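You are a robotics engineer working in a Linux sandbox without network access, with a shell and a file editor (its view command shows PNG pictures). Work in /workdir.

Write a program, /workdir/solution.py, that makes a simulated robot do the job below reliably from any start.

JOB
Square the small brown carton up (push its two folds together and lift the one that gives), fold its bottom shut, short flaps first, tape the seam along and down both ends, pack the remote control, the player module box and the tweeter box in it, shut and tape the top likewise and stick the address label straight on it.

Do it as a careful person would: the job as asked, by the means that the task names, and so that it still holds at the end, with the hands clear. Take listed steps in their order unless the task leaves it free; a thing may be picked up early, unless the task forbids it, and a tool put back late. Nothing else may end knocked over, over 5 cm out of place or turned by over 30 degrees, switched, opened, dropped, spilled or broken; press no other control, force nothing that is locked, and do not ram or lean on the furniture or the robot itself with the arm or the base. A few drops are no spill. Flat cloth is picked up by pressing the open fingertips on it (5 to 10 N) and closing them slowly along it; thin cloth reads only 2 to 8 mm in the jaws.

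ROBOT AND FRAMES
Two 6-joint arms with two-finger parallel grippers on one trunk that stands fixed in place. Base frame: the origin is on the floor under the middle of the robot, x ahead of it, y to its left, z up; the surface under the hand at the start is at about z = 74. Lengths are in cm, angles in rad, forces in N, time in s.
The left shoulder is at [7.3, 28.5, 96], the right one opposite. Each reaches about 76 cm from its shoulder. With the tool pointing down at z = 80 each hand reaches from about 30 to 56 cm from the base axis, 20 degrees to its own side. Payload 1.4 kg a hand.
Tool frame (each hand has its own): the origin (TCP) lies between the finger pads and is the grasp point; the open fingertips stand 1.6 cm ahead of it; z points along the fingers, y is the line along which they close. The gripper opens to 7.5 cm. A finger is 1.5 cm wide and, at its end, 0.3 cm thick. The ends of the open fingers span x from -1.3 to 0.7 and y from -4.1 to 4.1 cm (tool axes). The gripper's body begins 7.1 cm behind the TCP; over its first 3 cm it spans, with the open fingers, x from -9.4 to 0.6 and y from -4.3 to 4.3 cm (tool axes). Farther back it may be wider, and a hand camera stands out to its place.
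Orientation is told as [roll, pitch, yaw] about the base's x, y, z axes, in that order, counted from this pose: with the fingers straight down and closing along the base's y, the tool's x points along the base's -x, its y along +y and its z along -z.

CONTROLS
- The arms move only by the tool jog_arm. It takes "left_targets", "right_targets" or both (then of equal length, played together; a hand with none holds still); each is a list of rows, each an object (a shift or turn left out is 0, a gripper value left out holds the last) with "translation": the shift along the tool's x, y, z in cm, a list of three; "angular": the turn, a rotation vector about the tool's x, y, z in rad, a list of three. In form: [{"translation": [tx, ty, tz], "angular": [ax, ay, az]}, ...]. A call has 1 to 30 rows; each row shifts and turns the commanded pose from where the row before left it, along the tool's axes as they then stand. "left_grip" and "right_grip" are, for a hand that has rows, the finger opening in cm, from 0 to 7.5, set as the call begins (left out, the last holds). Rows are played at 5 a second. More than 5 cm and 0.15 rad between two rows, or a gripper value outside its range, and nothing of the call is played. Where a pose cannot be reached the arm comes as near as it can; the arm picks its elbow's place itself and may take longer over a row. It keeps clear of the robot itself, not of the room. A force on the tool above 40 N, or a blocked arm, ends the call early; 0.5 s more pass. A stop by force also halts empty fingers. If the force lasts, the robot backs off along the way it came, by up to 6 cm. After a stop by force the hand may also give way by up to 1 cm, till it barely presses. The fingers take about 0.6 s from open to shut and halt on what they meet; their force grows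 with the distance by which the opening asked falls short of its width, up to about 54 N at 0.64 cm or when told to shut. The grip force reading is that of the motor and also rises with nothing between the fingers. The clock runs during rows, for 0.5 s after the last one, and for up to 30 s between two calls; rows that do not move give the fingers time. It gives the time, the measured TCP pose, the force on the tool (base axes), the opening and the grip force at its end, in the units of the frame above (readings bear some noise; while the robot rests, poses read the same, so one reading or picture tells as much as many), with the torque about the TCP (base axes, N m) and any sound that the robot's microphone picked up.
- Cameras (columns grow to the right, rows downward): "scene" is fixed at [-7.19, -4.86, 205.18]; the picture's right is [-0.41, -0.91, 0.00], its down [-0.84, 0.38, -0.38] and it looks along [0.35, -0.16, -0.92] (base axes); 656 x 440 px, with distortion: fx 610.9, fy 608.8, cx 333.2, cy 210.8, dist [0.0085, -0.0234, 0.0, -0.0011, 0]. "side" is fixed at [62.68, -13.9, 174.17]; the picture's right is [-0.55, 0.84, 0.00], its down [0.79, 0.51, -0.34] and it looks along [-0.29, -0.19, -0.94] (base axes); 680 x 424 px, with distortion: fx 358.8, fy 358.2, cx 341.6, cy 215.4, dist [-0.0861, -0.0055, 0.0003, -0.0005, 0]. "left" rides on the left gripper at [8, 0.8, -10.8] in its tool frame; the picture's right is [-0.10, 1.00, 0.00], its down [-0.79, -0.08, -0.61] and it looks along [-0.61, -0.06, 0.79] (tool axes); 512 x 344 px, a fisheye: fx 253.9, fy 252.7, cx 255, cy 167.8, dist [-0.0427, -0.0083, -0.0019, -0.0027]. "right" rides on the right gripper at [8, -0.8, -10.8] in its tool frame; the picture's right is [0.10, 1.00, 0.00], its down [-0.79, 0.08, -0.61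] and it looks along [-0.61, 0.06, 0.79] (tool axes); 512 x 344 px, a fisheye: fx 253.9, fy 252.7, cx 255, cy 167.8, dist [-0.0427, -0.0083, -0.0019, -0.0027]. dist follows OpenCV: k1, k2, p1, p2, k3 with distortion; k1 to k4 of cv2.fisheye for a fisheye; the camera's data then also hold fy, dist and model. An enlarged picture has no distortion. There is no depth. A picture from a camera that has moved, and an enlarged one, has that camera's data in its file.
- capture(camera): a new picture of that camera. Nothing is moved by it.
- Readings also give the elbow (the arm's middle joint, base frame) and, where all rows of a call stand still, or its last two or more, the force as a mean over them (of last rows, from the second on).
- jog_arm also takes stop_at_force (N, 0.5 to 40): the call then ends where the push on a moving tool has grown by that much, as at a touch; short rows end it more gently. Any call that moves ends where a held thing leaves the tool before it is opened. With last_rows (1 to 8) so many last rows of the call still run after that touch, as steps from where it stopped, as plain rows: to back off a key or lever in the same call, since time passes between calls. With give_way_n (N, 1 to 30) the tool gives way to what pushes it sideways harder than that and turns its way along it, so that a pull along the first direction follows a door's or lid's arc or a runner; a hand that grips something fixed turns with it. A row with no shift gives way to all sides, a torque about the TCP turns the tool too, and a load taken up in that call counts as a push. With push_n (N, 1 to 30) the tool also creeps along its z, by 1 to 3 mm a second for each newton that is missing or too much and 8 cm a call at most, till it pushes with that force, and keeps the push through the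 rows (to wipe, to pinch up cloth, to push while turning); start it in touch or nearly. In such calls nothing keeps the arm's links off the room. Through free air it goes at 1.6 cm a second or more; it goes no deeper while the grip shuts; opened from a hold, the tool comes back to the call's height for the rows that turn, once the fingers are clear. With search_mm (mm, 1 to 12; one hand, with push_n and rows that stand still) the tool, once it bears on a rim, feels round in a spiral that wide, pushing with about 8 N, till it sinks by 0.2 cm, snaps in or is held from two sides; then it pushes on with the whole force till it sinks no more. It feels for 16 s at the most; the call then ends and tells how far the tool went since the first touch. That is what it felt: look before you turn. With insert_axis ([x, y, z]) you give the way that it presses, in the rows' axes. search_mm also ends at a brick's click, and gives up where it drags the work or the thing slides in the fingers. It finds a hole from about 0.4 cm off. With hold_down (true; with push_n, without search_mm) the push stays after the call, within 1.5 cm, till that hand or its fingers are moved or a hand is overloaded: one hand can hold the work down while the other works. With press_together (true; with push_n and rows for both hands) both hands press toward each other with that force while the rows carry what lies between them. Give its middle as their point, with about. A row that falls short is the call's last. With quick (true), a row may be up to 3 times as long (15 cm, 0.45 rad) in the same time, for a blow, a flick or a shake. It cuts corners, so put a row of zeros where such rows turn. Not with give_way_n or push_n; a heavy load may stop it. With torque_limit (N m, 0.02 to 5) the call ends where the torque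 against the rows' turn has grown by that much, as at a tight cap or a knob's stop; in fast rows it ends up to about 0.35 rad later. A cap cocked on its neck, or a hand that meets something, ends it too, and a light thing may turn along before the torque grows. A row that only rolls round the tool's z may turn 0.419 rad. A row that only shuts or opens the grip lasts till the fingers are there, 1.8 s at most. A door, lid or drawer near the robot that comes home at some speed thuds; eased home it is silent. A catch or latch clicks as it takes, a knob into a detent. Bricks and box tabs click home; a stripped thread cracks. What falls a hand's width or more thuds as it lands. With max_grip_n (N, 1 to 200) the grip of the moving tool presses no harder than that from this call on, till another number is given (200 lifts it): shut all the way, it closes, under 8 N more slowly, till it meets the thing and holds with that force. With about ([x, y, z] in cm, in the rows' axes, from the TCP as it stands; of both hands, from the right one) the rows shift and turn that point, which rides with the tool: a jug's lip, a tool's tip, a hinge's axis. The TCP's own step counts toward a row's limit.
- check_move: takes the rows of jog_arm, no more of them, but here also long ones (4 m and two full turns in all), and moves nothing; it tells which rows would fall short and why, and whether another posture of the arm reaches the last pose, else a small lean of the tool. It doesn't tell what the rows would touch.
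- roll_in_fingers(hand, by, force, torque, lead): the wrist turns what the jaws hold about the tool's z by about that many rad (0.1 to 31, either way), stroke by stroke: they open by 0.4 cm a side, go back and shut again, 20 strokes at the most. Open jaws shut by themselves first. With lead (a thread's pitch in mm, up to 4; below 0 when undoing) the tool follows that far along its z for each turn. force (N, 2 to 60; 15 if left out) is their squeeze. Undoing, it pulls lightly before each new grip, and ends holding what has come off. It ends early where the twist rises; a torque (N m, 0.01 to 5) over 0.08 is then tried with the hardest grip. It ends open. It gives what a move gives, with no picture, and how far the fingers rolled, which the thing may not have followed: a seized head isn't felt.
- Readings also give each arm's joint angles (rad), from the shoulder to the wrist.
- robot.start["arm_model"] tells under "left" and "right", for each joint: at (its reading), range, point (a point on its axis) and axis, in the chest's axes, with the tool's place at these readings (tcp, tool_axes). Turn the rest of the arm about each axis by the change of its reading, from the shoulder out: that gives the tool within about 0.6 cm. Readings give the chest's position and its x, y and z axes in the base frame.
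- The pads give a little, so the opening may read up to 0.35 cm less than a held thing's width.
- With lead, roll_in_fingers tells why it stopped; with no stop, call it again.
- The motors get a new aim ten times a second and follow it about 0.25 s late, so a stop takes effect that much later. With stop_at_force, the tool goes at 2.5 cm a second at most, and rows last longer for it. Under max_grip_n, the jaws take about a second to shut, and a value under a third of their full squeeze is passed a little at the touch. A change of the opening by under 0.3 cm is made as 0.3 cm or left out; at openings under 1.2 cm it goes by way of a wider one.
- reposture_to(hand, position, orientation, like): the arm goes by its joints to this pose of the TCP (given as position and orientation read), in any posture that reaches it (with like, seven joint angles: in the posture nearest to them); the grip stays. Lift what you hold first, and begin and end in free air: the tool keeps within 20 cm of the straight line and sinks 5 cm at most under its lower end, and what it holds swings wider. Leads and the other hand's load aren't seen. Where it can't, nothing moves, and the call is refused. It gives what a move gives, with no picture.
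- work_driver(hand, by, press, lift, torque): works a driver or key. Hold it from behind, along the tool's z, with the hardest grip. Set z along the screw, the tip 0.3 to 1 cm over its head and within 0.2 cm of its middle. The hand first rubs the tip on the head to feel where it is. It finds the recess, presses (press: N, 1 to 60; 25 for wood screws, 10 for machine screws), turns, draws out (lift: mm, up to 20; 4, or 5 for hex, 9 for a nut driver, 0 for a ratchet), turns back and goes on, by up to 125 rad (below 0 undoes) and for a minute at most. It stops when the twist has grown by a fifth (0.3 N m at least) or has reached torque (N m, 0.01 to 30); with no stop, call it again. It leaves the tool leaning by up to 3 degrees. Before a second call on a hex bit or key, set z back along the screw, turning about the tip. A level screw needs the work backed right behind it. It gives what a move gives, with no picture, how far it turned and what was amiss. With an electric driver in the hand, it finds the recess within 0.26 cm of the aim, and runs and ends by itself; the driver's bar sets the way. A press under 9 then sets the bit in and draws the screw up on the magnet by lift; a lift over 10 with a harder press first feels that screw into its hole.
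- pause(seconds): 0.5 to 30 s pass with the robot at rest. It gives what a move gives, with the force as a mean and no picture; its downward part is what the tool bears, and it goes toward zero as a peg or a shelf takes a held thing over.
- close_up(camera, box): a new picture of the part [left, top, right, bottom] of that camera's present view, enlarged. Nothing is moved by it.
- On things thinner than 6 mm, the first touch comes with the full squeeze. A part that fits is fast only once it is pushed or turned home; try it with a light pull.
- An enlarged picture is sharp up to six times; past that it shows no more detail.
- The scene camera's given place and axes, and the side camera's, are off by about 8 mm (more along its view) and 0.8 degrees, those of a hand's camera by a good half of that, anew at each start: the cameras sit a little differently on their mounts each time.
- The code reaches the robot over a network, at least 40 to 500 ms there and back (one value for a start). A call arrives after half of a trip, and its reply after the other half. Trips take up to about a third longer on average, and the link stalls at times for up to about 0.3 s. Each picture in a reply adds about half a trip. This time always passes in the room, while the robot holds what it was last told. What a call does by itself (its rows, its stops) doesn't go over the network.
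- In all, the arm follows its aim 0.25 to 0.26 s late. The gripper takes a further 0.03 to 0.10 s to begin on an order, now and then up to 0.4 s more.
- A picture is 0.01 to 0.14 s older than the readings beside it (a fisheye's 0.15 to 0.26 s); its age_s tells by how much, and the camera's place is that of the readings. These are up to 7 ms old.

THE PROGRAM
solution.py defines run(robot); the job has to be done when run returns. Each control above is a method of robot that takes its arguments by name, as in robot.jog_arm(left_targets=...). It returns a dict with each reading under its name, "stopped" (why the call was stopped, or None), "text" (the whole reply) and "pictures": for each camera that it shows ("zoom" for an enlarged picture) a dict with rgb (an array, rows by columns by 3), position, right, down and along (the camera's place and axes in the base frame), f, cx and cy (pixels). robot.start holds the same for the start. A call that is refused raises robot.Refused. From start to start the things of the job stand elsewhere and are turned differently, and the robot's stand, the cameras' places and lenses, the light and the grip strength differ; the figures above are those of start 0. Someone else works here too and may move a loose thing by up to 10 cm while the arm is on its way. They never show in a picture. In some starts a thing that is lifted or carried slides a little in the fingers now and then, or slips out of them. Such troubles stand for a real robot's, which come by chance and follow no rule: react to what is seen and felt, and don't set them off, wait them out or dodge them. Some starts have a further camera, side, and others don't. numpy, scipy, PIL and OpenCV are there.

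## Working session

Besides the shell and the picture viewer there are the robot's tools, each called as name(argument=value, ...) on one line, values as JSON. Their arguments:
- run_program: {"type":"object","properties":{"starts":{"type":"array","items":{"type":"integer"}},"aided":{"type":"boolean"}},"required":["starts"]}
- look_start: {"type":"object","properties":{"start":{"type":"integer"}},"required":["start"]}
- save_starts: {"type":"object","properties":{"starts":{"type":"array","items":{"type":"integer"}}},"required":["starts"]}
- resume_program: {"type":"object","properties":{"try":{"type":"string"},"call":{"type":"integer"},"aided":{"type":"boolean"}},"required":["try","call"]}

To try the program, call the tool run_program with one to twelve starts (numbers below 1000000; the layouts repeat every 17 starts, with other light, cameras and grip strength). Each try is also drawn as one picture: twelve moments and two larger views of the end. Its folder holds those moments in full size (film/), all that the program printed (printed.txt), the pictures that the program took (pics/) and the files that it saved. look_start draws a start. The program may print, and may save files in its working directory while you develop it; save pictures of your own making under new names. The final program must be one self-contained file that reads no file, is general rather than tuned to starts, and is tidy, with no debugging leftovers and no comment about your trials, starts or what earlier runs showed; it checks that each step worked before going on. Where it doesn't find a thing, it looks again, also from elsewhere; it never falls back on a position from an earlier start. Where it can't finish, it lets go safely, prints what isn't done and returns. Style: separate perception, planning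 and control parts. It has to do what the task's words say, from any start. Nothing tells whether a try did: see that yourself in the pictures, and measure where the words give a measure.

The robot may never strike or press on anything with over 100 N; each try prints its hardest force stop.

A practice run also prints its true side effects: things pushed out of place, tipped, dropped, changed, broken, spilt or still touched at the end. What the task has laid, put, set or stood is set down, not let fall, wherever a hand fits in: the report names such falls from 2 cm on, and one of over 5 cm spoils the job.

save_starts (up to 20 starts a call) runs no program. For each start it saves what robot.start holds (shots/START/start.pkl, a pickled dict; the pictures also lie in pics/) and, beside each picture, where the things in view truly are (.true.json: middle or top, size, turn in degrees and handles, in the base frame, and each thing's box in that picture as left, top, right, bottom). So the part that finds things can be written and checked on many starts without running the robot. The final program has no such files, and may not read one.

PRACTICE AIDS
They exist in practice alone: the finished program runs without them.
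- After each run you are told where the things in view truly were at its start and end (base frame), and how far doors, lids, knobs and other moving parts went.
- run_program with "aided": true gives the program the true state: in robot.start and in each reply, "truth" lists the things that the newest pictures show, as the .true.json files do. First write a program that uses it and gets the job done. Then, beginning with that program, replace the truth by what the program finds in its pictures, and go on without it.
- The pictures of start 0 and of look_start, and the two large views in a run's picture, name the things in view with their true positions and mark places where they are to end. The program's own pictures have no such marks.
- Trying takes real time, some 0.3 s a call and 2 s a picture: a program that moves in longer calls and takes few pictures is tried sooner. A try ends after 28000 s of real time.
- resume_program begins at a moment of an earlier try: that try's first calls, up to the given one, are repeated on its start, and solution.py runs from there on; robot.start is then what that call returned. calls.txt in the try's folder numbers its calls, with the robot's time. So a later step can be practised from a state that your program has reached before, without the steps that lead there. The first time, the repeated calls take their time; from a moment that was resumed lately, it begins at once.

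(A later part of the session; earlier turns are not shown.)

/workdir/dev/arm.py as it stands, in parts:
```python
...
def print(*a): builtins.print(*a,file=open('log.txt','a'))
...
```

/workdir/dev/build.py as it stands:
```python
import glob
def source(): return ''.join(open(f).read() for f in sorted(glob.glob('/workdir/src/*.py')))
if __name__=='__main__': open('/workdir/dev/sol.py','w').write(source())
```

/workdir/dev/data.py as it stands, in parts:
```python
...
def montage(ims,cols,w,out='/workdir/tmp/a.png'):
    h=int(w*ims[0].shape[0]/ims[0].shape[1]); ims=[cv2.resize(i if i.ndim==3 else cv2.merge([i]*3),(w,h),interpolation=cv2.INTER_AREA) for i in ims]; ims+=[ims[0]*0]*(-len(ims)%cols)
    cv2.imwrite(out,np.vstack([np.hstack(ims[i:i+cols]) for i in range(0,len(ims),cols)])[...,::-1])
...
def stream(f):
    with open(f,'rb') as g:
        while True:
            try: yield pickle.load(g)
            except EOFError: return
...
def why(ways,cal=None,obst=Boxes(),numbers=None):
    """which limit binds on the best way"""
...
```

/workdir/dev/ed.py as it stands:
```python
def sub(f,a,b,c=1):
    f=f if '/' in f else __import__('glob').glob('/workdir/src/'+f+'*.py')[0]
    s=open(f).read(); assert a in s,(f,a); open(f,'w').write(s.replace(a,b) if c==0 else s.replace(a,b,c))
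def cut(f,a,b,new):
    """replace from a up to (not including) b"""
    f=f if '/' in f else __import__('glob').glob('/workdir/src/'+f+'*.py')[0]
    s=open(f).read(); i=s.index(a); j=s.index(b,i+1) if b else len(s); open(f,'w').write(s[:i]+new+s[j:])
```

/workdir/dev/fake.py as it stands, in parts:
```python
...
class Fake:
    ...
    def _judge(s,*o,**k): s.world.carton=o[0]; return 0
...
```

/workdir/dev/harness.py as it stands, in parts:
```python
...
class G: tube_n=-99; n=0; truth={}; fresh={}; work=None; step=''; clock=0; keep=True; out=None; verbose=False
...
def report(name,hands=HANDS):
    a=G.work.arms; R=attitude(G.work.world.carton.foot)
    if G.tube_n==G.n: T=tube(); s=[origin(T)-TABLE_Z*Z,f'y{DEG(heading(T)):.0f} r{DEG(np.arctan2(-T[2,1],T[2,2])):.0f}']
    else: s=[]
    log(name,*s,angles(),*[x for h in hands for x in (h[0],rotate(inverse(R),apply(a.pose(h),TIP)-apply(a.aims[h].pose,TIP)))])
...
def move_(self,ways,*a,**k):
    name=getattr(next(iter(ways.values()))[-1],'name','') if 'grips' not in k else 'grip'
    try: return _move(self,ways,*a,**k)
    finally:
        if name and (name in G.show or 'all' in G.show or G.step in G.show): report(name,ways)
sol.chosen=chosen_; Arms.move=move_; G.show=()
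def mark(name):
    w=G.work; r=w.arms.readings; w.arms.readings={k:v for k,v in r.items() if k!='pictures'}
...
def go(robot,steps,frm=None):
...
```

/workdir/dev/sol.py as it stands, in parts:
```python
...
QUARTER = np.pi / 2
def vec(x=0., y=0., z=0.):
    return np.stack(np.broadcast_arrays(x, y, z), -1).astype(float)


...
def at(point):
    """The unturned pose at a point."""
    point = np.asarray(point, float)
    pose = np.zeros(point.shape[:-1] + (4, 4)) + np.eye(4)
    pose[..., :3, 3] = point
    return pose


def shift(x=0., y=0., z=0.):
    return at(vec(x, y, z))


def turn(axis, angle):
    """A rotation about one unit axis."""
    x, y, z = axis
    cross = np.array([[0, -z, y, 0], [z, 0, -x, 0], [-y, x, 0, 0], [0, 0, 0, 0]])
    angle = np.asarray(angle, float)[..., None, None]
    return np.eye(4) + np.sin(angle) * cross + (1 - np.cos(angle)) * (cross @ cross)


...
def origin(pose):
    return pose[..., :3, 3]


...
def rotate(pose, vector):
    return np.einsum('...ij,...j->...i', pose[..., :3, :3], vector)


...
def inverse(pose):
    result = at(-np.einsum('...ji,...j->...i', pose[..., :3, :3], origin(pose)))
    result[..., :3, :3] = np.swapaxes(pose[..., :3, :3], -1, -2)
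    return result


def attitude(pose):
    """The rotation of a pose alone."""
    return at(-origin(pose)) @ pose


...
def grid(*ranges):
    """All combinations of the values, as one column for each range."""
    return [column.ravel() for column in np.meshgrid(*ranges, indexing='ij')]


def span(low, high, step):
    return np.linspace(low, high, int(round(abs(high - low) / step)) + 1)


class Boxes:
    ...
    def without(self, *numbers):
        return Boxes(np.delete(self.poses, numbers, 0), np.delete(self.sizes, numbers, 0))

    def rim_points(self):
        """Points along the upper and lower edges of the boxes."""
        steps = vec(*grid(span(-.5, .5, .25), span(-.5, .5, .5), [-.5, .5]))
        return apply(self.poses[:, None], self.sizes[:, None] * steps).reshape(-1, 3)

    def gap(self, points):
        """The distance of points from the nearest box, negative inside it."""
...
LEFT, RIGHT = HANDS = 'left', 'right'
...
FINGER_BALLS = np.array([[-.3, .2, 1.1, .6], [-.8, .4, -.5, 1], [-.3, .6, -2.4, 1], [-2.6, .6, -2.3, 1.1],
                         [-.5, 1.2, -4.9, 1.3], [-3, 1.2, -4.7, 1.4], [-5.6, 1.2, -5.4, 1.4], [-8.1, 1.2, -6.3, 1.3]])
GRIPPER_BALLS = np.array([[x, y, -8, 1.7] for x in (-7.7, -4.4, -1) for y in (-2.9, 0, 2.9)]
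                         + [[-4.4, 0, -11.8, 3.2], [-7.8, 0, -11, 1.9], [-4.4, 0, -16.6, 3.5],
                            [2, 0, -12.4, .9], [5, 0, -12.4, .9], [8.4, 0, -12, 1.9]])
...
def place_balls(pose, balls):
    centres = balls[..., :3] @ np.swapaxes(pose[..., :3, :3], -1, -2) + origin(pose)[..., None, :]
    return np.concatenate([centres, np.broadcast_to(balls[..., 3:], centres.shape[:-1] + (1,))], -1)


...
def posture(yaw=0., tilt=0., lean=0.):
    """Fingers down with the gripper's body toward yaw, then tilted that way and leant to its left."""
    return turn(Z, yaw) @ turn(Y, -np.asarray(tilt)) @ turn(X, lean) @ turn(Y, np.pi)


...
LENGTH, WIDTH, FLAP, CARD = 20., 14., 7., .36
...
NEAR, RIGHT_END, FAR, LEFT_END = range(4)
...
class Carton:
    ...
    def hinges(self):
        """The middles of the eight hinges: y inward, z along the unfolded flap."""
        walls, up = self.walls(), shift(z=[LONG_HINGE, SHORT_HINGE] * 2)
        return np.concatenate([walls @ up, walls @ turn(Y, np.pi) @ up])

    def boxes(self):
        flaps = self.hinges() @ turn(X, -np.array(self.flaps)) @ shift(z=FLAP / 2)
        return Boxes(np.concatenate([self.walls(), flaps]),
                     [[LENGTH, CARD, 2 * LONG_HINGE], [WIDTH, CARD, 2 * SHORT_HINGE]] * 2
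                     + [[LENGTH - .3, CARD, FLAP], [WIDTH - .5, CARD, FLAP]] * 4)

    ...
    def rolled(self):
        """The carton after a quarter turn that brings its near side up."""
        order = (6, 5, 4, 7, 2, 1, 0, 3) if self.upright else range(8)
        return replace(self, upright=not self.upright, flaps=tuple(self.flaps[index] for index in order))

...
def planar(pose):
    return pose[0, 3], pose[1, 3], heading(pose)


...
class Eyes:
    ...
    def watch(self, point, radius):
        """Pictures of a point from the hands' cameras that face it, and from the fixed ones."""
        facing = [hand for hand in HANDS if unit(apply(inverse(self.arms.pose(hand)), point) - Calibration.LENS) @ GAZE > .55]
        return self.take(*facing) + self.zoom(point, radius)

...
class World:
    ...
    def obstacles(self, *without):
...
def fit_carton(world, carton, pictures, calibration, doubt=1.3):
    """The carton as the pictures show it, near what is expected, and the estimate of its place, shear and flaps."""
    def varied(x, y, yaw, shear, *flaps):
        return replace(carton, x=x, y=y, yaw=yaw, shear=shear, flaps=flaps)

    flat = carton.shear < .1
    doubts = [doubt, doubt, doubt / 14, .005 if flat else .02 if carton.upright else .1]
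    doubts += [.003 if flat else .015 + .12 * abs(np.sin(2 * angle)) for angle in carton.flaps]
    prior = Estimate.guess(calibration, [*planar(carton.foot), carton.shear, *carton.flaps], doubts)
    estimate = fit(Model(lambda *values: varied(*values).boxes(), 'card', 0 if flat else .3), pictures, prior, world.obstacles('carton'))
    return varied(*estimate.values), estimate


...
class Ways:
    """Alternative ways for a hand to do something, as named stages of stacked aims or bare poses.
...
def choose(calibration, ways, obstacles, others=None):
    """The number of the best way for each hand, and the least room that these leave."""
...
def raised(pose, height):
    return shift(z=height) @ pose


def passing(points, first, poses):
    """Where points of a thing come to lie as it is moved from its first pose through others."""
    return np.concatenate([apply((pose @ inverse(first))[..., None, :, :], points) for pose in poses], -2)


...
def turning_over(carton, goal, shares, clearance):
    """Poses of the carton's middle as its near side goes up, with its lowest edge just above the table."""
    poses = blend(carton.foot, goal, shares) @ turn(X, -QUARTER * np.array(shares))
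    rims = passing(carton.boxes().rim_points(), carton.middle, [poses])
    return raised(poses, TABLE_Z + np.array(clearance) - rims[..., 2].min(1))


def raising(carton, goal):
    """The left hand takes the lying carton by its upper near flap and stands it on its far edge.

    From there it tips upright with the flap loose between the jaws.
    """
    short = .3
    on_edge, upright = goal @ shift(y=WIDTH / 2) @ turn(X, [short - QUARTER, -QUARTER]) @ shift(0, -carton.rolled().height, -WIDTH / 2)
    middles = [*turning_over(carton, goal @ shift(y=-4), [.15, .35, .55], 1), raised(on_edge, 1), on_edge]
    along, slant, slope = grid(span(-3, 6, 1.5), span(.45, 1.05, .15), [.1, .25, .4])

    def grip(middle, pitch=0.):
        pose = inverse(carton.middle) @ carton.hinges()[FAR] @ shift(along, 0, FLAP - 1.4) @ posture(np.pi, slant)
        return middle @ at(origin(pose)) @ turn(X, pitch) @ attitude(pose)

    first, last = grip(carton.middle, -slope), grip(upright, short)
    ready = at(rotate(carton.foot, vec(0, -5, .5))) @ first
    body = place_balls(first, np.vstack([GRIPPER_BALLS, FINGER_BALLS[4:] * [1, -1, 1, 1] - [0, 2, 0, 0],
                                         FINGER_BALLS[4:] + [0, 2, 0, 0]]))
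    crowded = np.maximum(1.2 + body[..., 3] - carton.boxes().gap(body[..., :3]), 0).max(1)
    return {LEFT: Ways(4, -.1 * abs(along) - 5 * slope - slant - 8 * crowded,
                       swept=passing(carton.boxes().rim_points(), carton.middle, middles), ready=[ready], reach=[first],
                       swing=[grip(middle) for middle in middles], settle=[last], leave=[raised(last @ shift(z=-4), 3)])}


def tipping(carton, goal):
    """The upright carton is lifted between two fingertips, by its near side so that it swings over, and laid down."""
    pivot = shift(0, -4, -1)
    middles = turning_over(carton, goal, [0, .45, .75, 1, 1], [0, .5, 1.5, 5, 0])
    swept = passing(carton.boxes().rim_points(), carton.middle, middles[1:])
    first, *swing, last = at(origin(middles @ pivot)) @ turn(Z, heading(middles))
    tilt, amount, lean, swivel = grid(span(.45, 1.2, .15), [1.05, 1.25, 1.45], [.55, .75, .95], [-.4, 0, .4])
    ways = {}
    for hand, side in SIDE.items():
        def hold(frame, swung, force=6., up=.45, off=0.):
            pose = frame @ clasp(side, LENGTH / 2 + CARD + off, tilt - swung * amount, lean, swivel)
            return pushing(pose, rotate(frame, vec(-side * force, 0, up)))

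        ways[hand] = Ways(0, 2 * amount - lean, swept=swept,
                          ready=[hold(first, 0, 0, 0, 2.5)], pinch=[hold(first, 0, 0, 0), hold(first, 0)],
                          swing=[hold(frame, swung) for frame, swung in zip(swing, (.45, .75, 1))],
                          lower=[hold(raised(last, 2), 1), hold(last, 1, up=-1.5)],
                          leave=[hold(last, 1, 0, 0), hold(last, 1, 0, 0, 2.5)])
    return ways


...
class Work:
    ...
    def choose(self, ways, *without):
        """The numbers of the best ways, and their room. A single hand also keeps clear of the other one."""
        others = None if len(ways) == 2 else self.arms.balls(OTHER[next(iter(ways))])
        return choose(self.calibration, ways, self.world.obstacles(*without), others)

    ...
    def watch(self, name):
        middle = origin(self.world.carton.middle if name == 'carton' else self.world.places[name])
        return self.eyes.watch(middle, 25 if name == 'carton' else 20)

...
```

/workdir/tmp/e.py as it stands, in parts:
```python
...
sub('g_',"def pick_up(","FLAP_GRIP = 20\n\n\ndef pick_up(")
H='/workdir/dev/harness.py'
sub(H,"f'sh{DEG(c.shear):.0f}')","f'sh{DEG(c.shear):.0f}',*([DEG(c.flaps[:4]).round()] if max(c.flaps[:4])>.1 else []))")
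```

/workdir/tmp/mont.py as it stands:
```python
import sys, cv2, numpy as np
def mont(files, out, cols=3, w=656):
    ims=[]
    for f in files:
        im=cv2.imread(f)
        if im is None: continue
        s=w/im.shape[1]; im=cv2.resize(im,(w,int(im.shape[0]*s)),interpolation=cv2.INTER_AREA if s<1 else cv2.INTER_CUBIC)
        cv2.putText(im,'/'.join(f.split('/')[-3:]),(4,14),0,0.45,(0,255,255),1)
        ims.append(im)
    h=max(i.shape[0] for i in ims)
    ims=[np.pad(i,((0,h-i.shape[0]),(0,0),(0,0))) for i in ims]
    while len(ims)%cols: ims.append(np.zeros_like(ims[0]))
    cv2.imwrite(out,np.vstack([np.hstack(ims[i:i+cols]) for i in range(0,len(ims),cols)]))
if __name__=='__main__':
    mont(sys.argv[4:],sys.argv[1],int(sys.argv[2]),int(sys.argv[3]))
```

```bash
cd /workdir && cat dev/data.py dev/hist.py dev/logs.sh dev/fake.py dev/showfit.py; cat solution.py; ls runs | tail -5; W=220 N=14 dev/logs.sh 050
```

```text
import sys,pickle,json,glob,time,os; sys.path.insert(0,'/workdir/dev'); sys.dont_write_bytecode=True
from sol import *
np.set_printoptions(precision=2,suppress=True,linewidth=200)
D=np.radians
M=pickle.load(open('/workdir/tmp/M.pkl','rb'))
def tpose(t): return at(t['centre'])@turn(Z,D(t['yaw']))
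def true_flat(n):
    t=M[n%17]['small brown carton inside']; p=apply(at(t['top'])@turn(Z,D(t['yaw'])),vec(7,4.2)); return Carton(p[0],p[1],D(t['yaw']),False,FLAT)
def start_pics(n,cal=None):
    s=pickle.load(open(f'/workdir/shots/{n}/start.pkl','rb')); cal=cal or Calibration()
    return [Picture(c,d,s,cal) for c,d in s['pictures'].items()]
def montage(ims,cols,w,out='/workdir/tmp/a.png'):
    h=int(w*ims[0].shape[0]/ims[0].shape[1]); ims=[cv2.resize(i if i.ndim==3 else cv2.merge([i]*3),(w,h),interpolation=cv2.INTER_AREA) for i in ims]; ims+=[ims[0]*0]*(-len(ims)%cols)
    cv2.imwrite(out,np.vstack([np.hstack(ims[i:i+cols]) for i in range(0,len(ims),cols)])[...,::-1])
def u8(a,lo,hi): return np.uint8(np.clip((np.nan_to_num(a,nan=lo)-lo)/(hi-lo),0,1)*255)
def stream(f):
    with open(f,'rb') as g:
        while True:
            try: yield pickle.load(g)
            except EOFError: return
def load_obs(run,cal=None,keep=lambda o:True):
    cal=cal or Calibration(); out=[]
    for o in stream(f'/workdir/runs/{run}/obs.pkl'):
        if not keep(o): continue
        o['data']['rgb']=cv2.imdecode(o['data']['rgb'],1); p=Picture(o['camera'],o['data'],o['readings'],cal,o['loads']); p.n=o['n']; p.truth=o['truth']; p.fresh=o['fresh']; p.step=o['step']; p.zoomed='dist' not in o['data'] and o['data']['f']>700; out.append(p)
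    return out,cal
def draw(p,model,values,obst=Boxes(),k=2,crop=True):
    o=Outline(p,model,model.boxes(*values),obst); im=cv2.resize(p.rgb,None,fx=k,fy=k,interpolation=cv2.INTER_CUBIC)
    if len(o.pixels)<5: return im
    off,st=o.edges(7)
    for q,n,f,s,ou,w in zip(o.pixels,o.normals,off,st,o.outer,o.weights):
        sup=(s/w*np.exp(-f**2/8)).max(); cv2.circle(im,tuple(np.int32(((q+.5)*k-.5)*4)),5,(0,255,0 if ou else 255) if sup>.4 else (255,0,0 if ou else 255),-1,cv2.LINE_AA,2)
    if crop:
        lo,hi=o.pixels.min(0)*k,o.pixels.max(0)*k; c=(lo+hi)/2; r=max((hi-lo)[0]/2/1.3,(hi-lo)[1]/2)+15
        im=cv2.getRectSubPix(im,(int(2.6*r),int(2*r)),tuple(map(float,c)))
    return im
FLATM=Model(lambda x,y,yaw:Carton(x,y,yaw,shear=FLAT).boxes(),'card')
def true_cal(ps,n,cal):
    T=true_flat(n); tv=np.array([T.x,T.y,T.yaw]); use=[p for p in ps if p.zoomed][-2:]+[p for p in ps if p.camera in HANDS][2:12]
    c0=Calibration()
    for h in HANDS: find_mount(c0,[p for p in ps if p.camera==h][:6])
    prior=e=Estimate.guess(c0,tv,[.05,.05,.005])
    for p in use:
        f=fit(FLATM,[p],e)
        if f.support>.4: e=f
    e=fit(FLATM,use,prior,start=e.mean); cal.errors=e.mean[:ERRORS]; cal.certainty=leading(e.certainty,ERRORS)
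    for p in ps:
        if p not in use: p.place(cal)
    return e,use
def wire(im,p,boxes,k=1,col=(0,255,0)):
    for P,s in zip(boxes.poses,boxes.sizes):
        for a in range(3):
            for u,v in product((-.5,.5),repeat=2):
                q=np.zeros((30,3)); q[:,a]=np.linspace(-.5,.5,30); q[:,(a+1)%3]=u; q[:,(a+2)%3]=v; w=apply(P,q*s); w=w[unit(w-origin(p.pose))@p.pose[:3,2]>.35]
                if len(w)>1: cv2.polylines(im,[np.int32(p.project(w)*k)],False,col,1,cv2.LINE_AA)
    return im
def plan_view(w,extra=(),title='',k=3):
    im=np.full((120*k,150*k,3),255,np.uint8); px=lambda P:np.int32(np.c_[(55-P[:,1])*k,(92-P[:,0])*k])
    cv2.fillPoly(im,[px(apply(w.table,np.array([[0,0,0],[200,0,0],[200,w.depth,0],[0,w.depth,0]])))],(240,228,210))
    def box(B,col,t=-1):
        for P,s in zip(B.poses,B.sizes):
            h=cv2.convexHull(px(apply(P,np.array(list(product((-.5,.5),repeat=3)))*s))); cv2.drawContours(im,[h],-1,col,t)
    if w.carton: box(w.carton.boxes(),(205,170,110))
    for nme,p in w.places.items(): box(bulk(nme,p),{'le':(180,180,180),'ta':(220,40,40),'la':(60,60,90),'re':(0,0,0),'pl':(0,160,0),'tw':(0,0,230)}[nme[:2]])
    box(TRUNK,(90,90,90),1)
    for B,col in extra: box(B,col,1)
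    cv2.putText(im,str(title),(5,20),0,.6,(0,0,0),2); return im
def true_carton(T,yaw=-QUARTER):
    """the Carton that the truth describes (needs both end walls)"""
    c=lambda k:np.array(T['C '+k]['centre']); sh=D(T['C right wall']['now'])
    z=unit(np.array(T['C right wall']['axis'])); d=c('right wall')-c('left wall'); d=unit(d-z*(d@z))
    x=rotate(turn(z,np.arctan2(CARD*np.cos(sh),20+CARD*np.sin(sh))),d); m=(c('right wall')+c('left wall'))/2
    names=[f'{w} {e}' for e in('top','bottom') for w in('front','right','back','left')]
    up=abs(z[2])>.7; want=vec(np.cos(yaw),np.sin(yaw),0)
    if x@want<0: x=-x; names=[names[i] for i in(2,3,0,1,6,7,4,5)]
    if (z[2] if up else np.cross(z,x)[2])<0: z=-z; sh=np.pi-sh; names=[names[i] for i in(6,5,4,7,2,1,0,3)]
    return Carton(m[0],m[1],np.arctan2(x[1],x[0]),up,sh,tuple(D(T.get(f'C {n} flap',{}).get('now',0)) for n in names))
def why(ways,cal=None,obst=Boxes(),numbers=None):
    """which limit binds on the best way"""
    cal=cal or Calibration(); n,room=(numbers,0) if numbers else choose(cal,ways,obst); print('room %.1f'%room,n)
    for h,k in n.items():
        w=ways[h]; P=w.poses[k]; q,r=cal.arm(h).solve(P); g=clearances(cal.arm(h).balls(q,w.opening,w.load),obst+w.avoid,None,w.slack)
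        names=[s for s,a in w.stages.items() for _ in a]
        for i,s in enumerate(names): print(h[0],s[:6].ljust(6),origin(P[i]).round(0),'z',P[i][:3,2].round(1),'q',q[i].round(1),'reach %.1f gap %.1f@%d'%(r[i],g[i].min(),g[i].argmin()))
        if w.swept is not None: print('swept %.1f'%(obst+TRUNK).gap(w.swept).min(),'liking %.1f'%w.liking[k])
"""hist.py run from to : poses of calls in the carton's frame"""
import sys; sys.path.insert(0,'/workdir/dev')
from data import *
np.set_printoptions(precision=1)
run,a,b=sys.argv[1],int(sys.argv[2]),int(sys.argv[3])
f=[x for x in glob.glob(f'/workdir/runs/{run}/state_*.pkl')]; w=pickle.load(open(max(f,key=os.path.getmtime),'rb'))[1]
for n,step,cmd,aims,r,loads,hs in stream(f'/workdir/runs/{run}/hist.pkl'):
    if a<=n<=b:
        for h in hs:
            A=w.calibration.arm(h); q=read_joints(r,h); P=A.pose(q); qc=solve_joints(h,cmd[h])[0]
            B=Arm(h,np.r_[np.zeros(6),-1,np.zeros(5)]).balls(qc,r[h+'_grip_width']); g=TRUNK.gap(B[:,:3])-B[:,3]; g[UPPER_ARM]=99; g2=ball_gaps(B[:HAND_BALLS],B[UPPER_ARM])
            print(n,h[0],getattr(aims[h],'name',''),'tip',apply(P,TIP),'z',P[:3,2],'y',P[:3,1],'qc',qc,'w',r[h+'_grip_width'],'F',np.array(r[h+'_ft_force']),f'trunk {g.min():.1f}@{g.argmin()} arm {g2.min():.1f}')
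#!/bin/bash
# logs of the latest run (or of run $1), optionally filtered by $2
cd /workdir/runs; r=${1:-$(ls | tail -1 | cut -c1-3)}
for d in ${r}_*; do echo "## $d"; egrep "${2:-.}" $d/log.txt | cut -c1-${W:-170} | tail -${N:-200}; done
"""kinematic dry run"""
import sys,os,runpy; sys.path.insert(0,'/workdir/dev')
from harness import *
class Fake:
    class Refused(Exception): pass
    def __init__(s,n):
        s.start=pickle.load(open(f'/workdir/shots/{n}/start.pkl','rb')); s.start['truth']=list(pickle.load(open('/workdir/tmp/M.pkl','rb'))[n%17].values())
        s.r={k:v for k,v in s.start.items() if k!='pictures'}; s.r['stopped']=None; s.r['text']=''
        s.T={h:read_pose(s.r,h) for h in HANDS}
    def jog_arm(s,**k):
        for h in s.T:
            rows=k.get(h+'_targets',[]); assert len(rows)<=30
            for r in rows:
                assert np.linalg.norm(r['translation'])<=5 and np.linalg.norm(r['angular'])<=.15,r
                s.T[h]=s.T[h]@twist(np.r_[r['translation'],r['angular']])
            if h+'_grip' in k: assert rows and 0<=k[h+'_grip']<=7.5; s.r[h+'_grip_width']=k[h+'_grip']
            s.r[h+'_position']=list(origin(s.T[h])); s.r[h+'_orientation']=list(Rotation.from_matrix((s.T[h]@inverse(posture()))[:3,:3]).as_euler('xyz'))
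        s.r['clock']+=.8+.2*max(len(k.get(h+'_targets',[])) for h in HANDS)
        return dict(s.r)
    def capture(s,camera): s.r['clock']+=.45; return {'pictures':{camera:s.start['pictures'][camera]},'stopped':None}
    def close_up(s,camera,box): s.r['clock']+=.45; return {'pictures':{'zoom':s.start['pictures'][camera]},'stopped':None}
if __name__=='__main__':
    os.makedirs('/workdir/tmp/dry',exist_ok=True); os.chdir('/workdir/tmp/dry'); os.system('rm -f *.pkl')
    G.keep=False; G.out=sys.stdout; G.dry=True; time.sleep=lambda s:None
    W=pickle.load(open('/workdir/tmp/worlds.pkl','rb'))
    import harness
    def _survey(w): w.world.__dict__.update(W[G.start%17].__dict__)
    harness.survey=sol.survey=_survey; Work.glance=lambda s,n:True; sol.fit_held=lambda sh,c,t,held,*a:held
    def _judge(s,*o,**k): s.world.carton=o[0]; return 0
    Work.judge=_judge; harness.report=lambda *a:0; Eyes.watch=lambda *a:[]; Eyes.take=lambda *a:[]
    _grip=Arms.grip; _ap=Work.approach
    def ap(s,name,*a,**k): G.name=name; return _ap(s,name,*a,**k)
    def grip(s,o,force=200):
        _grip(s,{h:v or (GOODS[G.name][0][1] if G.name in GOODS else 2.2 if G.name=='tape gun' else .2) for h,v in o.items()},force); s.sounds+=['heard: rip','heard: snap']
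    Arms.grip=grip; Work.approach=ap
    g=runpy.run_path('/workdir/solution.py')
    for n in sys.argv[1:]: print('--',n); G.n=0; G.start=int(n); g['run'](Fake(int(n)))
"""showfit.py run call [index]: overlay of a recorded carton fit"""
import sys; sys.path.insert(0,'/workdir/dev')
from data import *
run,n=sys.argv[1],int(sys.argv[2]); k=int(sys.argv[3]) if len(sys.argv)>3 else 0
_,step,ns,c0,doubt,world,cal,c,sup,o=[f for f in stream(f'/workdir/runs/{run}/fits.pkl') if f[0]==n][k]
ps,_=load_obs(run,cal,lambda o:o['n'] in ns)
c,e=fit_carton(world,c0,ps,cal,doubt); print(e.support,e.edges,np.r_[c.x,c.y,np.degrees([c.yaw,c.shear,*c.flaps])].round(1))
m=Model(lambda:c.boxes(),'card',.3)
montage([draw(p,m,(),world.obstacles('carton')) for p in ps],2,560)
import sys; sys.path.insert(0,'/workdir/dev')
from harness import *
G.show=('pinch','squeeze','bend','stand','shut')
def run(robot): go(robot,[('survey',survey),('room',make_room),('square',square_up),('stand',stand_up),('shut',shut)])
049_start2
049_start4
050_start13
050_start2
050_start4
## 050_start13
124 reach [40.5 -11.7 7.4] y-93 r0 Rw87 l [-0.1 0 0.1]
125 grip [40.6 -11.9 7.4] y-93 r1 Kb-16 Rw84 l [0.6 0.4 1.8]
126 swing [40.2 -16.6 13.2] y-95 r64 Ft8 Rw65 l [1.2 1.3 4.1]
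127 grip [40 -16.6 13.2] y-95 r62 Ft7 Rw65 l [0.9 0.9 2.5]
128 settle [43.4 -16.6 13.2] y-95 r74 Rw67 l [0.1 0.2 0.7]
129 leave [43.6 -16.2 13.3] y-95 r74 Rw71 l [-0.1 0.1 -0.3]
133 fit leriscsi 0.19 [-2.5 -2.1 -0.4] sh87
133 fit leriscsi 0.15 [0.8 0.3 -0.3] sh83
133 fit leriscsi 0.19 [-2.5 -2 -0.2] sh87
133 fit leriscsi 0.15 [0.9 -0.6 -0.1] sh82
138 fit leriscsi 0.38 [-0 -1.1 1.8] sh85
138 fit leriscsi 0.16 [-3.2 -0 -5.2] sh87
143 FAIL Trouble the carton is not as expected stand_up:2151 judge:2014
143 == fail t=180 cpu=21
## 050_start2
98 reach [39.9 4.2 7.4] y-120 r0 Rw87 l [0 0 -0.2]
99 grip [40.1 3.9 7.5] y-121 r1 Kb-15 Rw84 l [0.1 0.9 1.5]
100 swing [40.6 -8.5 12.8] y-92 r68 Ft6 Rw47 l [0.4 1.4 2.8]
101 grip [40.3 -8 13.2] y-92 r64 Ft4 Rw54 l [0.3 0.9 1.9]
102 settle [43.8 -7.5 13] y-93 r77 Ft3 Rw59 l [-0.2 0.3 0.1]
103 leave [44.1 -6.4 13.2] y-92 r75 Rw69 l [-0.2 0.2 -0.5]
107 fit leriscsi 0.10 [-2.6 -1.2 0.1] sh87
107 fit leriscsi 0.05 [-3.7 10.3 -31] sh90
107 fit leriscsi 0.12 [-2.5 -0.2 0.3] sh87
107 fit leriscsi 0.05 [-2.5 4.4 -17.1] sh93
112 fit leriscsi 0.35 [0 -0.4 0] sh85
112 fit leriscsi 0.08 [-4.8 6.3 -47.7] sh86
117 FAIL Trouble the carton is not as expected stand_up:2151 judge:2014
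117 == fail t=137 cpu=20
## 050_start4
83 reach [39.8 -21.1 7.4] y-128 r0 Rw87 l [-0.2 0 -0]
84 grip [40 -21.3 7.5] y-129 r2 Kb-14 Rw84 l [-0 0.7 1.8]
85 swing [39.5 -22.6 13.8] y-97 r57 Kb-5 Rw75 l [0.1 2 5.2]
86 grip [39.3 -22.9 13.2] y-100 r58 Kb3 Rw75 l [-0 1.5 3.3]
87 settle [42.8 -23.1 13.4] y-100 r70 Kb3 Rw79 l [-0.1 0.8 1.9]
88 leave [42.6 -22.4 13.7] y-101 r68 Ft3 Rw83 l [-0.3 0.2 -0.1]
92 fit leriscsi 0.20 [-3.5 1.3 0.5] sh86
92 fit leriscsi 0.19 [-3.3 1.3 -10.7] sh87
92 fit leriscsi 0.19 [-3.5 1.3 0.5] sh86
92 fit leriscsi 0.21 [-2.7 1.3 -8] sh87
97 fit leriscsi 0.15 [3.3 -0.8 -4.2] sh88
97 fit leriscsi 0.27 [6.6 -2.4 -0] sh84
102 FAIL Trouble the carton is not as expected stand_up:2151 judge:2014
102 == fail t=135 cpu=18
```

```bash
cd /workdir && ls runs/050_start13 runs/050_start13/film runs/050_start13/pics | head -120; python3 dev/hist.py 050_start13 123 130; tail -30 runs/050_start13/calls.txt | cut -c1-150
```

```text
runs/050_start13:
calls.txt
film
film.png
fits.pkl
hist.pkl
log.txt
obs.pkl
pics
printed.txt
solution.py
state_fail.pkl
state_room.pkl
state_square.pkl
state_stand.pkl
state_survey.pkl
truth.pkl

runs/050_start13/film:
00_0s.png
01_18s.png
02_29s.png
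03_55s.png
04_72s.png
05_82s.png
06_99s.png
07_110s.png
08_130s.png
09_155s.png
10_177s.png
11_182s.png

runs/050_start13/pics:
000_left.json
000_left.png
000_right.json
000_right.png
000_scene.json
000_scene.png
000_side.json
000_side.png
002_left.json
002_left.png
005_right.json
005_right.png
007_left.json
007_left.png
010_right.json
010_right.png
012_left.json
012_left.png
015_right.json
015_right.png
017_left.json
017_left.png
020_right.json
020_right.png
023_left.json
023_left.png
025_right.json
025_right.png
028_left.json
028_left.png
029_right.json
029_right.png
030_scene.json
030_scene.png
031_side.json
031_side.png
032_zoom.json
032_zoom.png
033_zoom.json
033_zoom.png
037_left.json
037_left.png
038_right.json
038_right.png
039_zoom.json
039_zoom.png
040_zoom.json
040_zoom.png
042_left.json
042_left.png
044_right.json
044_right.png
045_zoom.json
045_zoom.png
046_zoom.json
046_zoom.png
057_left.json
057_left.png
058_right.json
058_right.png
059_zoom.json
059_zoom.png
060_zoom.json
060_zoom.png
061_left.json
061_left.png
062_right.json
062_right.png
063_zoom.json
063_zoom.png
064_zoom.json
064_zoom.png
065_right.json
065_right.png
066_zoom.json
066_zoom.png
067_zoom.json
067_zoom.png
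068_right.json
068_right.png
069_zoom.json
069_zoom.png
071_zoom.json
071_zoom.png
076_left.json
076_left.png
077_right.json
124 l reach tip [ 30.9 -13.1  88.3] z [ 0.5 -0.8 -0.2] y [ 0.4 -0.   0.9] qc [-1.2  0.5  2.5 -1.2 -0.2  1.1] w 4.01 F [-0.8  1.7  5.2] trunk 4.6@19 arm 11.2
125 l reach tip [ 31.3 -13.7  90. ] z [ 0.5 -0.8 -0.2] y [0.3 0.  0.9] qc [-1.2  0.5  2.5 -1.2 -0.2  1.1] w 0.34 F [-0.4  0.1  0.8] trunk 4.6@19 arm 11.2
126 l swing tip [ 41.9 -21.2  98.7] z [ 0.2 -0.8 -0.5] y [ 0.9 -0.1  0.4] qc [-0.9  0.6  1.4  0.2  0.5  0.7] w 0.29 F [-0.9  0.1  6. ] trunk 15.3@37 arm 20.2
127 l swing tip [ 41.5 -20.8  97.1] z [ 0.1 -0.8 -0.5] y [ 0.9 -0.1  0.4] qc [-0.9  0.6  1.4  0.2  0.5  0.7] w 1.61 F [-0.4 -0.1  2.7] trunk 15.3@37 arm 20.2
128 l settle tip [ 47.4 -20.6  96.2] z [ 0.1 -0.8 -0.6] y [ 0.9 -0.1  0.3] qc [-0.8  0.8  0.9  0.5  0.5  0.7] w 1.61 F [-9.1  7.9 -3.5] trunk 15.4@37 arm 22.3
129 l leave tip [ 46.9 -17.2 100.5] z [ 0.1 -0.8 -0.6] y [ 1.  -0.1  0.3] qc [-0.8  0.7  0.9  0.6  0.6  0.8] w 1.61 F [ 3.8 -4.8  1.6] trunk 15.5@37 arm 22.4
114 144.5 s capture
115 144.8 s capture
116 145.1 s close_up
117 145.4 s close_up
118 153.0 s jog_arm
119 155.3 s jog_arm
120 155.7 s capture
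121 156.0 s capture
122 156.3 s close_up
123 156.6 s close_up
124 158.5 s jog_arm
125 162.6 s jog_arm
126 168.3 s jog_arm
127 169.8 s jog_arm
128 171.7 s jog_arm
129 173.2 s jog_arm
130 173.6 s capture
131 173.9 s capture
132 174.2 s close_up
133 174.5 s close_up
134 177.4 s jog_arm
135 177.8 s capture
136 178.1 s capture
137 178.4 s capture
138 178.7 s capture
139 180.3 s jog_arm
140 180.7 s capture
141 181.0 s capture
142 181.3 s capture
143 181.6 s capture
```

```bash
cd /workdir && cat dev/pics.sh; ls runs/050_start13/pics | grep png | tail -22 | tr '\n' ' '; python3 - <<'E'
import sys; sys.path.insert(0,'dev')
from data import *
ims=[cv2.imread(f'runs/050_start13/pics/{n}.png')[...,::-1] for n in ('120_left','121_right','122_zoom','130_left','131_right','132_zoom')]
montage(ims,3,420)
E
```

```text
#!/bin/bash
# montage of the last run's pictures: cols width [first] [count]
r=$(ls -d /workdir/runs/* | sort -V | tail -1); python3 /workdir/tmp/mont.py /workdir/tmp/a.png $1 $2 $(ls $r/pics/*.png | grep -v /000_ | tail -n +${3:-1} | head -${4:-12})
126_zoom.png 127_zoom.png 135_left.png 136_right.png 137_zoom.png 138_zoom.png 143_left.png 144_right.png 145_zoom.png 146_zoom.png 154_left.png 155_right.png 156_zoom.png 157_zoom.png 160_left.png 161_right.png 162_scene.png 163_side.png 165_left.png 166_right.png 167_scene.png 168_side.png [ WARN:0@0.170] global loadsave.cpp:275 findDecoder imread_('runs/050_start13/pics/120_left.png'): can't open/read file: check file path/integrity
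Traceback (most recent call last):
  File "<stdin>", line 3, in <module>
TypeError: 'NoneType' object is not subscriptable
```

View /workdir/tmp/a.png

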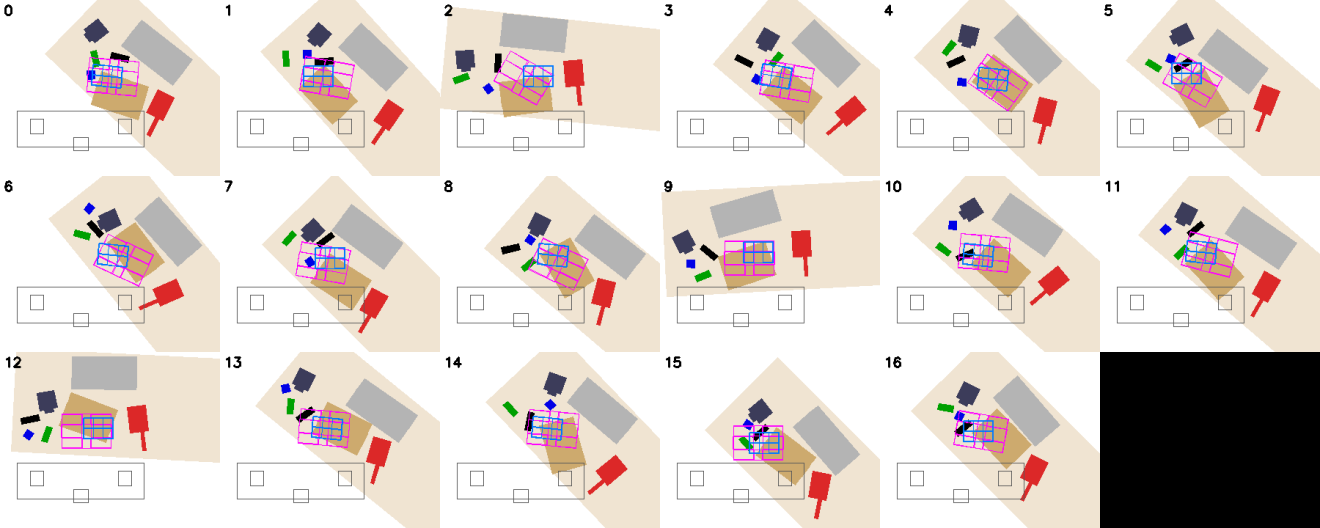

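```bash
cd /workdir && cat > dev/obs.py <<'E'
"""obs.py run cols width calls... : montage of recorded pictures by call number"""
import sys; sys.path.insert(0,'/workdir/dev')
from data import *
run,cols,w=sys.argv[1],int(sys.argv[2]),int(sys.argv[3]); ns=[]
for a in sys.argv[4:]:
    ns+=list(range(int(a.split('-')[0]),int(a.split('-')[-1])+1))
ims=[]
for o in stream(f'/workdir/runs/{run}/obs.pkl'):
    if o['n'] in ns:
        im=cv2.imdecode(o['data']['rgb'],1); h=int(w*.75); s=min(w/im.shape[1],h/im.shape[0]); im=cv2.resize(im,None,fx=s,fy=s,interpolation=cv2.INTER_AREA)[:h,:w]
        c=np.zeros((h,w,3),np.uint8); c[:im.shape[0],:im.shape[1]]=im; cv2.putText(c,str(o['n']),(3,14),0,.5,(255,255,0),1); ims.append(c)
montage(ims,cols,w)
E
python3 dev/obs.py 050_start13 3 420 120-122 130-132
```

```text
(no output)
```

View /workdir/tmp/a.png

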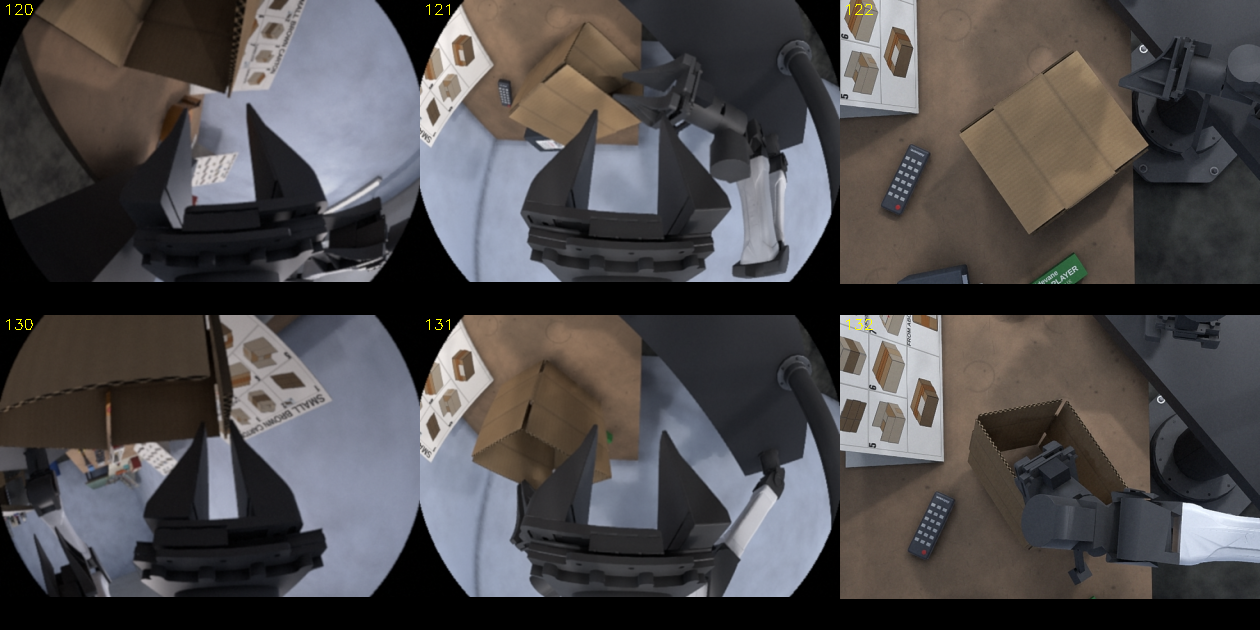

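```bash
cd /workdir && cat dev/ed.py && python3 - <<'E'
import sys; sys.path.insert(0,'dev')
from ed import *
cut('d2','def raising(','def tipping(','''def raising(carton, goal):
    """The left hand takes the lying carton by its upper near flap and stands it on its far edge.

    From there it tips upright with the flap loose between the jaws.
    """
    short = np.array([.3, .15, 0])
    on_edge, *tipped = goal @ shift(y=-WIDTH / 2) @ turn(X, short - QUARTER) @ shift(0, -carton.rolled().height, WIDTH / 2)
    middles = [*turning_over(carton, goal @ shift(y=-5), [.15, .35, .55], 1.5), raised(on_edge, 1.2), on_edge]
    along, slant, slope = grid(span(0, 6, 1), span(.45, 1.05, .15), [.1, .25, .4])

    def grip(middle, pitch=0.):
        pose = inverse(carton.middle) @ carton.hinges()[FAR] @ shift(along, 0, FLAP - 1.4) @ posture(np.pi, slant)
        return middle @ at(origin(pose)) @ turn(X, pitch) @ attitude(pose)

    first, settled = grip(carton.middle, -slope), [grip(*tip) for tip in zip(tipped, short[0] - short[1:])]
    ready = at(rotate(carton.foot, vec(0, -5, .5))) @ first
    body = place_balls(grip(carton.middle), np.vstack([GRIPPER_BALLS + [0, 0, 0, 1] * (GRIPPER_BALLS[:, :1] > 0), FINGER_BALLS[4:]]))
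    crowded = np.maximum(.8 + body[..., 3] - carton.boxes().without(4 + FAR).gap(body[..., :3]), 0).max(1)
    return {LEFT: Ways(4, -.1 * along - 5 * slope - slant - 8 * crowded,
                       swept=passing(carton.boxes().rim_points(), carton.middle, middles), ready=[ready], reach=[first],
                       swing=[grip(middle) for middle in middles], settle=settled, leave=[raised(settled[-1] @ shift(z=-3), 5)])}


''')
E
python3 dev/build.py; cat > tmp/t.py <<'E'
import sys; sys.path.insert(0,'/workdir/dev')
from data import *
for r in ('050_start13','050_start2','050_start4'):
    n,w,t=pickle.load(open(f'/workdir/runs/{r}/state_stand.pkl','rb'))
    ways=raising(w.world.carton,w.spot); k,room=choose(w.calibration,ways,w.world.obstacles('carton'))
    g=grid(span(0, 6, 1), span(.45, 1.05, .15), [.1, .25, .4]); print(r,planar(w.spot),[x[k[LEFT]] for x in g],room,ways[LEFT].liking[k[LEFT]])
why(ways,w.calibration,w.world.obstacles('carton'))
E
python3 tmp/t.py
```

```text
def sub(f,a,b,c=1):
    f=f if '/' in f else __import__('glob').glob('/workdir/src/'+f+'*.py')[0]
    s=open(f).read(); assert a in s,(f,a); open(f,'w').write(s.replace(a,b) if c==0 else s.replace(a,b,c))
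def cut(f,a,b,new):
    """replace from a up to (not including) b"""
    f=f if '/' in f else __import__('glob').glob('/workdir/src/'+f+'*.py')[0]
    s=open(f).read(); i=s.index(a); j=s.index(b,i+1) if b else len(s); open(f,'w').write(s[:i]+new+s[j:])
050_start13 (np.float64(40.0), np.float64(-18.0), np.float64(-1.6580627893946132)) [np.float64(1.0), np.float64(0.9000000000000001), np.float64(0.4)] 2.1743080879398846 -3.0
050_start2 (np.float64(40.0), np.float64(-12.0), np.float64(-1.5707963267948966)) [np.float64(1.0), np.float64(0.9000000000000001), np.float64(0.4)] -0.20212936401367188 -3.0
050_start4 (np.float64(38.0), np.float64(-22.0), np.float64(-1.6580627893946132)) [np.float64(2.0), np.float64(1.05), np.float64(0.4)] 3.0 -3.25
room 3.0 {'left': np.int64(44)}
l ready  [ 28. -10.  89.] z [-0.2 -1.  -0.2] q [-0.9  0.5  2.5 -1.2  0.8  1.5] reach 4.6 gap 5.3@15
l reach  [ 32. -13.  89.] z [-0.2 -1.  -0.2] q [-0.8  0.6  2.2 -1.   0.9  1.6] reach 6.0 gap 6.4@39
l swing  [ 32. -15.  95.] z [-0.1 -1.  -0.1] q [-0.9  0.5  2.2 -1.1  0.7  1.6] reach 5.6 gap 6.8@39
l swing  [ 33. -17.  99.] z [-0.  -1.  -0.3] q [-1.   0.3  2.  -0.5  0.6  1.4] reach 8.4 gap 7.5@39
l swing  [ 35. -19. 102.] z [ 0.  -0.9 -0.4] q [-0.9  0.4  1.6 -0.1  0.6  1.1] reach 11.2 gap 7.2@39
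l swing  [ 38. -20. 101.] z [ 0.1 -0.9 -0.5] q [-0.9  0.6  1.3  0.2  0.5  0.7] reach 7.1 gap 6.6@39
l swing  [ 38. -20.  99.] z [ 0.1 -0.9 -0.5] q [-0.9  0.6  1.3  0.2  0.5  0.7] reach 7.6 gap 6.5@39
l settle [ 42. -21.  98.] z [ 0.1 -0.9 -0.5] q [-0.9  0.7  1.2  0.2  0.5  0.8] reach 5.7 gap 6.2@39
l settle [ 45. -21.  96.] z [ 0.1 -0.9 -0.5] q [-0.8  0.8  1.   0.3  0.6  0.8] reach 3.9 gap 6.0@39
l leave  [ 45. -18. 103.] z [ 0.1 -0.9 -0.5] q [-0.8  0.7  0.9  0.5  0.6  0.8] reach 3.1 gap 6.1@39
swept 3.9 liking -3.2
```

```bash
cd /workdir && python3 - <<'E'
import sys; sys.path.insert(0,'dev')
from ed import *
sub('dev/harness.py',"report(name,ways)\n","report(name,ways)\n        if name and (name in G.snap or G.step+'.'+name in G.snap): G.work.watch('carton')\n")
sub('dev/harness.py',"G.show=()","G.show=G.snap=()")
sub('c5',"""    doubts = [doubt, doubt, doubt / 14, .005 if flat else .02 if carton.upright else .1]""","""    doubts = [doubt, doubt, doubt / 14, .005 if flat else .02 if max(carton.flaps) > 1.4 else .1]""")
sub('dev/fake.py',"def _judge(s,*o,**k): s.world.carton=o[0]; return 0","def _judge(s,*o,**k): s.world.carton=replace(o[0],shear=1.55) if o[0].shear>1.4 else o[0]; return 0")
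E
python3 dev/build.py; cat > solution.py <<'E'
import sys; sys.path.insert(0,'/workdir/dev')
from harness import *
G.show=('stand','shut'); G.snap=('shut.fold','finish'); G.verbose=True
def run(robot): go(robot,[('stand',stand_up),('shut',shut)],frm=('050_start13','stand'))
E
```

```text
(no output)
```

resume_program(try="050_start13", call=117, aided=true)

```text
start 13: the program ran to its end; ended at 212 s after 44 calls; force stops 0; side effects: none; picture: runs/051_start13/film.png
truly, at the start (base frame, cm): remote control middle [49.3, -3.3, 74.9], turned 35.0 degrees; small brown carton inside top [38.9, -20.3, 81.3], turned -116.0 degrees; player module box middle [54.9, 6.9, 75.4], turned 176.0 degrees; tweeter box middle [67.2, 10.1, 75.8], turned -76.0 degrees; address label middle [70.3, -0.8, 81.5], turned -118.0 degrees; small brown carton back bottom flap middle [29.1, -31.1, 75.1], turned to 0.0 degrees (shut 90.0, open 0.0); small brown carton back wall middle [36.6, -34.7, 75.1], turned to 178.0 degrees (shut 90.0, open 0.0); small brown carton front bottom flap middle [35.2, -18.5, 74.2], turned to 0.0 degrees (shut 90.0, open 0.0); small brown carton left bottom flap middle [36.8, -15.9, 74.8], turned to 0.0 degrees (shut 90.0, open 0.0); small brown carton left wall middle [44.0, -19.4, 74.8], turned to 2.0 degrees (shut 90.0, open 0.0); small brown carton back top flap middle [44.2, -38.4, 75.1], turned to 0.0 degrees (shut 90.0, open 0.0); small brown carton front top flap middle [50.3, -25.8, 74.2], turned to 0.0 degrees (shut 90.0, open 0.0); small brown carton left top flap middle [51.2, -22.9, 74.8], turned to 0.0 degrees (shut 90.0, open 0.0); red tape gun middle [17.7, -51.4, 76.9], turned -17.0 degrees; carton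 leaflet middle [52.1, -55.2, 87.3], turned -125.0 degrees
truly, at the end (base frame, cm): small brown carton middle [51.9, -15.4, 85.9], turned -37.0 degrees; remote control middle [65.4, -24.1, 74.9], turned -63.0 degrees; small brown carton inside top [56.2, -9.6, 90.1], turned -37.0 degrees; player module box middle [54.9, 6.9, 75.4], turned 176.0 degrees; tweeter box middle [67.2, 10.1, 75.8], turned -76.0 degrees; address label middle [70.3, -0.8, 81.5], turned -118.0 degrees; small brown carton front bottom flap middle [51.8, -15.4, 94.3], turned to -1.0 degrees (shut 90.0, open 0.0); small brown carton left bottom flap middle [49.4, -4.7, 93.9], turned to 1.5 degrees (shut 90.0, open 0.0); small brown carton left wall middle [49.4, -4.7, 85.9], turned to 75.4 degrees (shut 90.0, open 0.0); small brown carton right bottom flap middle [65.3, -16.7, 93.9], turned to 6.0 degrees (shut 90.0, open 0.0); small brown carton right wall middle [65.6, -17.0, 85.9], turned to 75.4 degrees (shut 90.0, open 0.0); small brown carton left top flap middle [49.4, -4.7, 77.9], turned to 0.4 degrees (shut 90.0, open 0.0); small brown carton back bottom flap middle [63.2, -6.2, 94.3], turned to -2.7 degrees (shut 90.0, open 0.0); small brown carton front top flap middle [51.9, -15.3, 77.5], turned to 0.8 degrees (shut 90.0, open 0.0); small brown carton back wall middle [63.1, -6.3, 85.9], turned to 104.6 degrees (shut 90.0, open 0.0); small brown carton right top flap middle [65.6, -17.0, 77.9], turned to 0.1 degrees (shut 90.0, open 0.0)
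truly, parts that move: small brown carton back bottom flap turns from 90 (shut) to 0 (open) degrees: 0 at the start, -15.7 to 0 on the way, -2.7 at the end; small brown carton back wall turns from 90 (shut) to 0 (open) degrees: 178 at the start, 45 to 178 on the way, 104.6 at the end; small brown carton front bottom flap turns from 90 (shut) to 0 (open) degrees: 0 at the start, -3.3 to 0.2 on the way, -1 at the end; small brown carton left bottom flap turns from 90 (shut) to 0 (open) degrees: 0 at the start, 0 to 6.8 on the way, 1.5 at the end; small brown carton left wall turns from 90 (shut) to 0 (open) degrees: 2 at the start, 2 to 135 on the way, 75.4 at the end; small brown carton back top flap turns from 90 (shut) to 0 (open) degrees: 0 at the start, 0 to 4.8 on the way, 1.1 at the end; small brown carton front top flap turns from 90 (shut) to 0 (open) degrees: 0 at the start, 0 to 1.2 on the way, 0.8 at the end; small brown carton left top flap turns from 90 (shut) to 0 (open) degrees: 0 at the start, 0 to 0.4 on the way, 0.4 at the end
```

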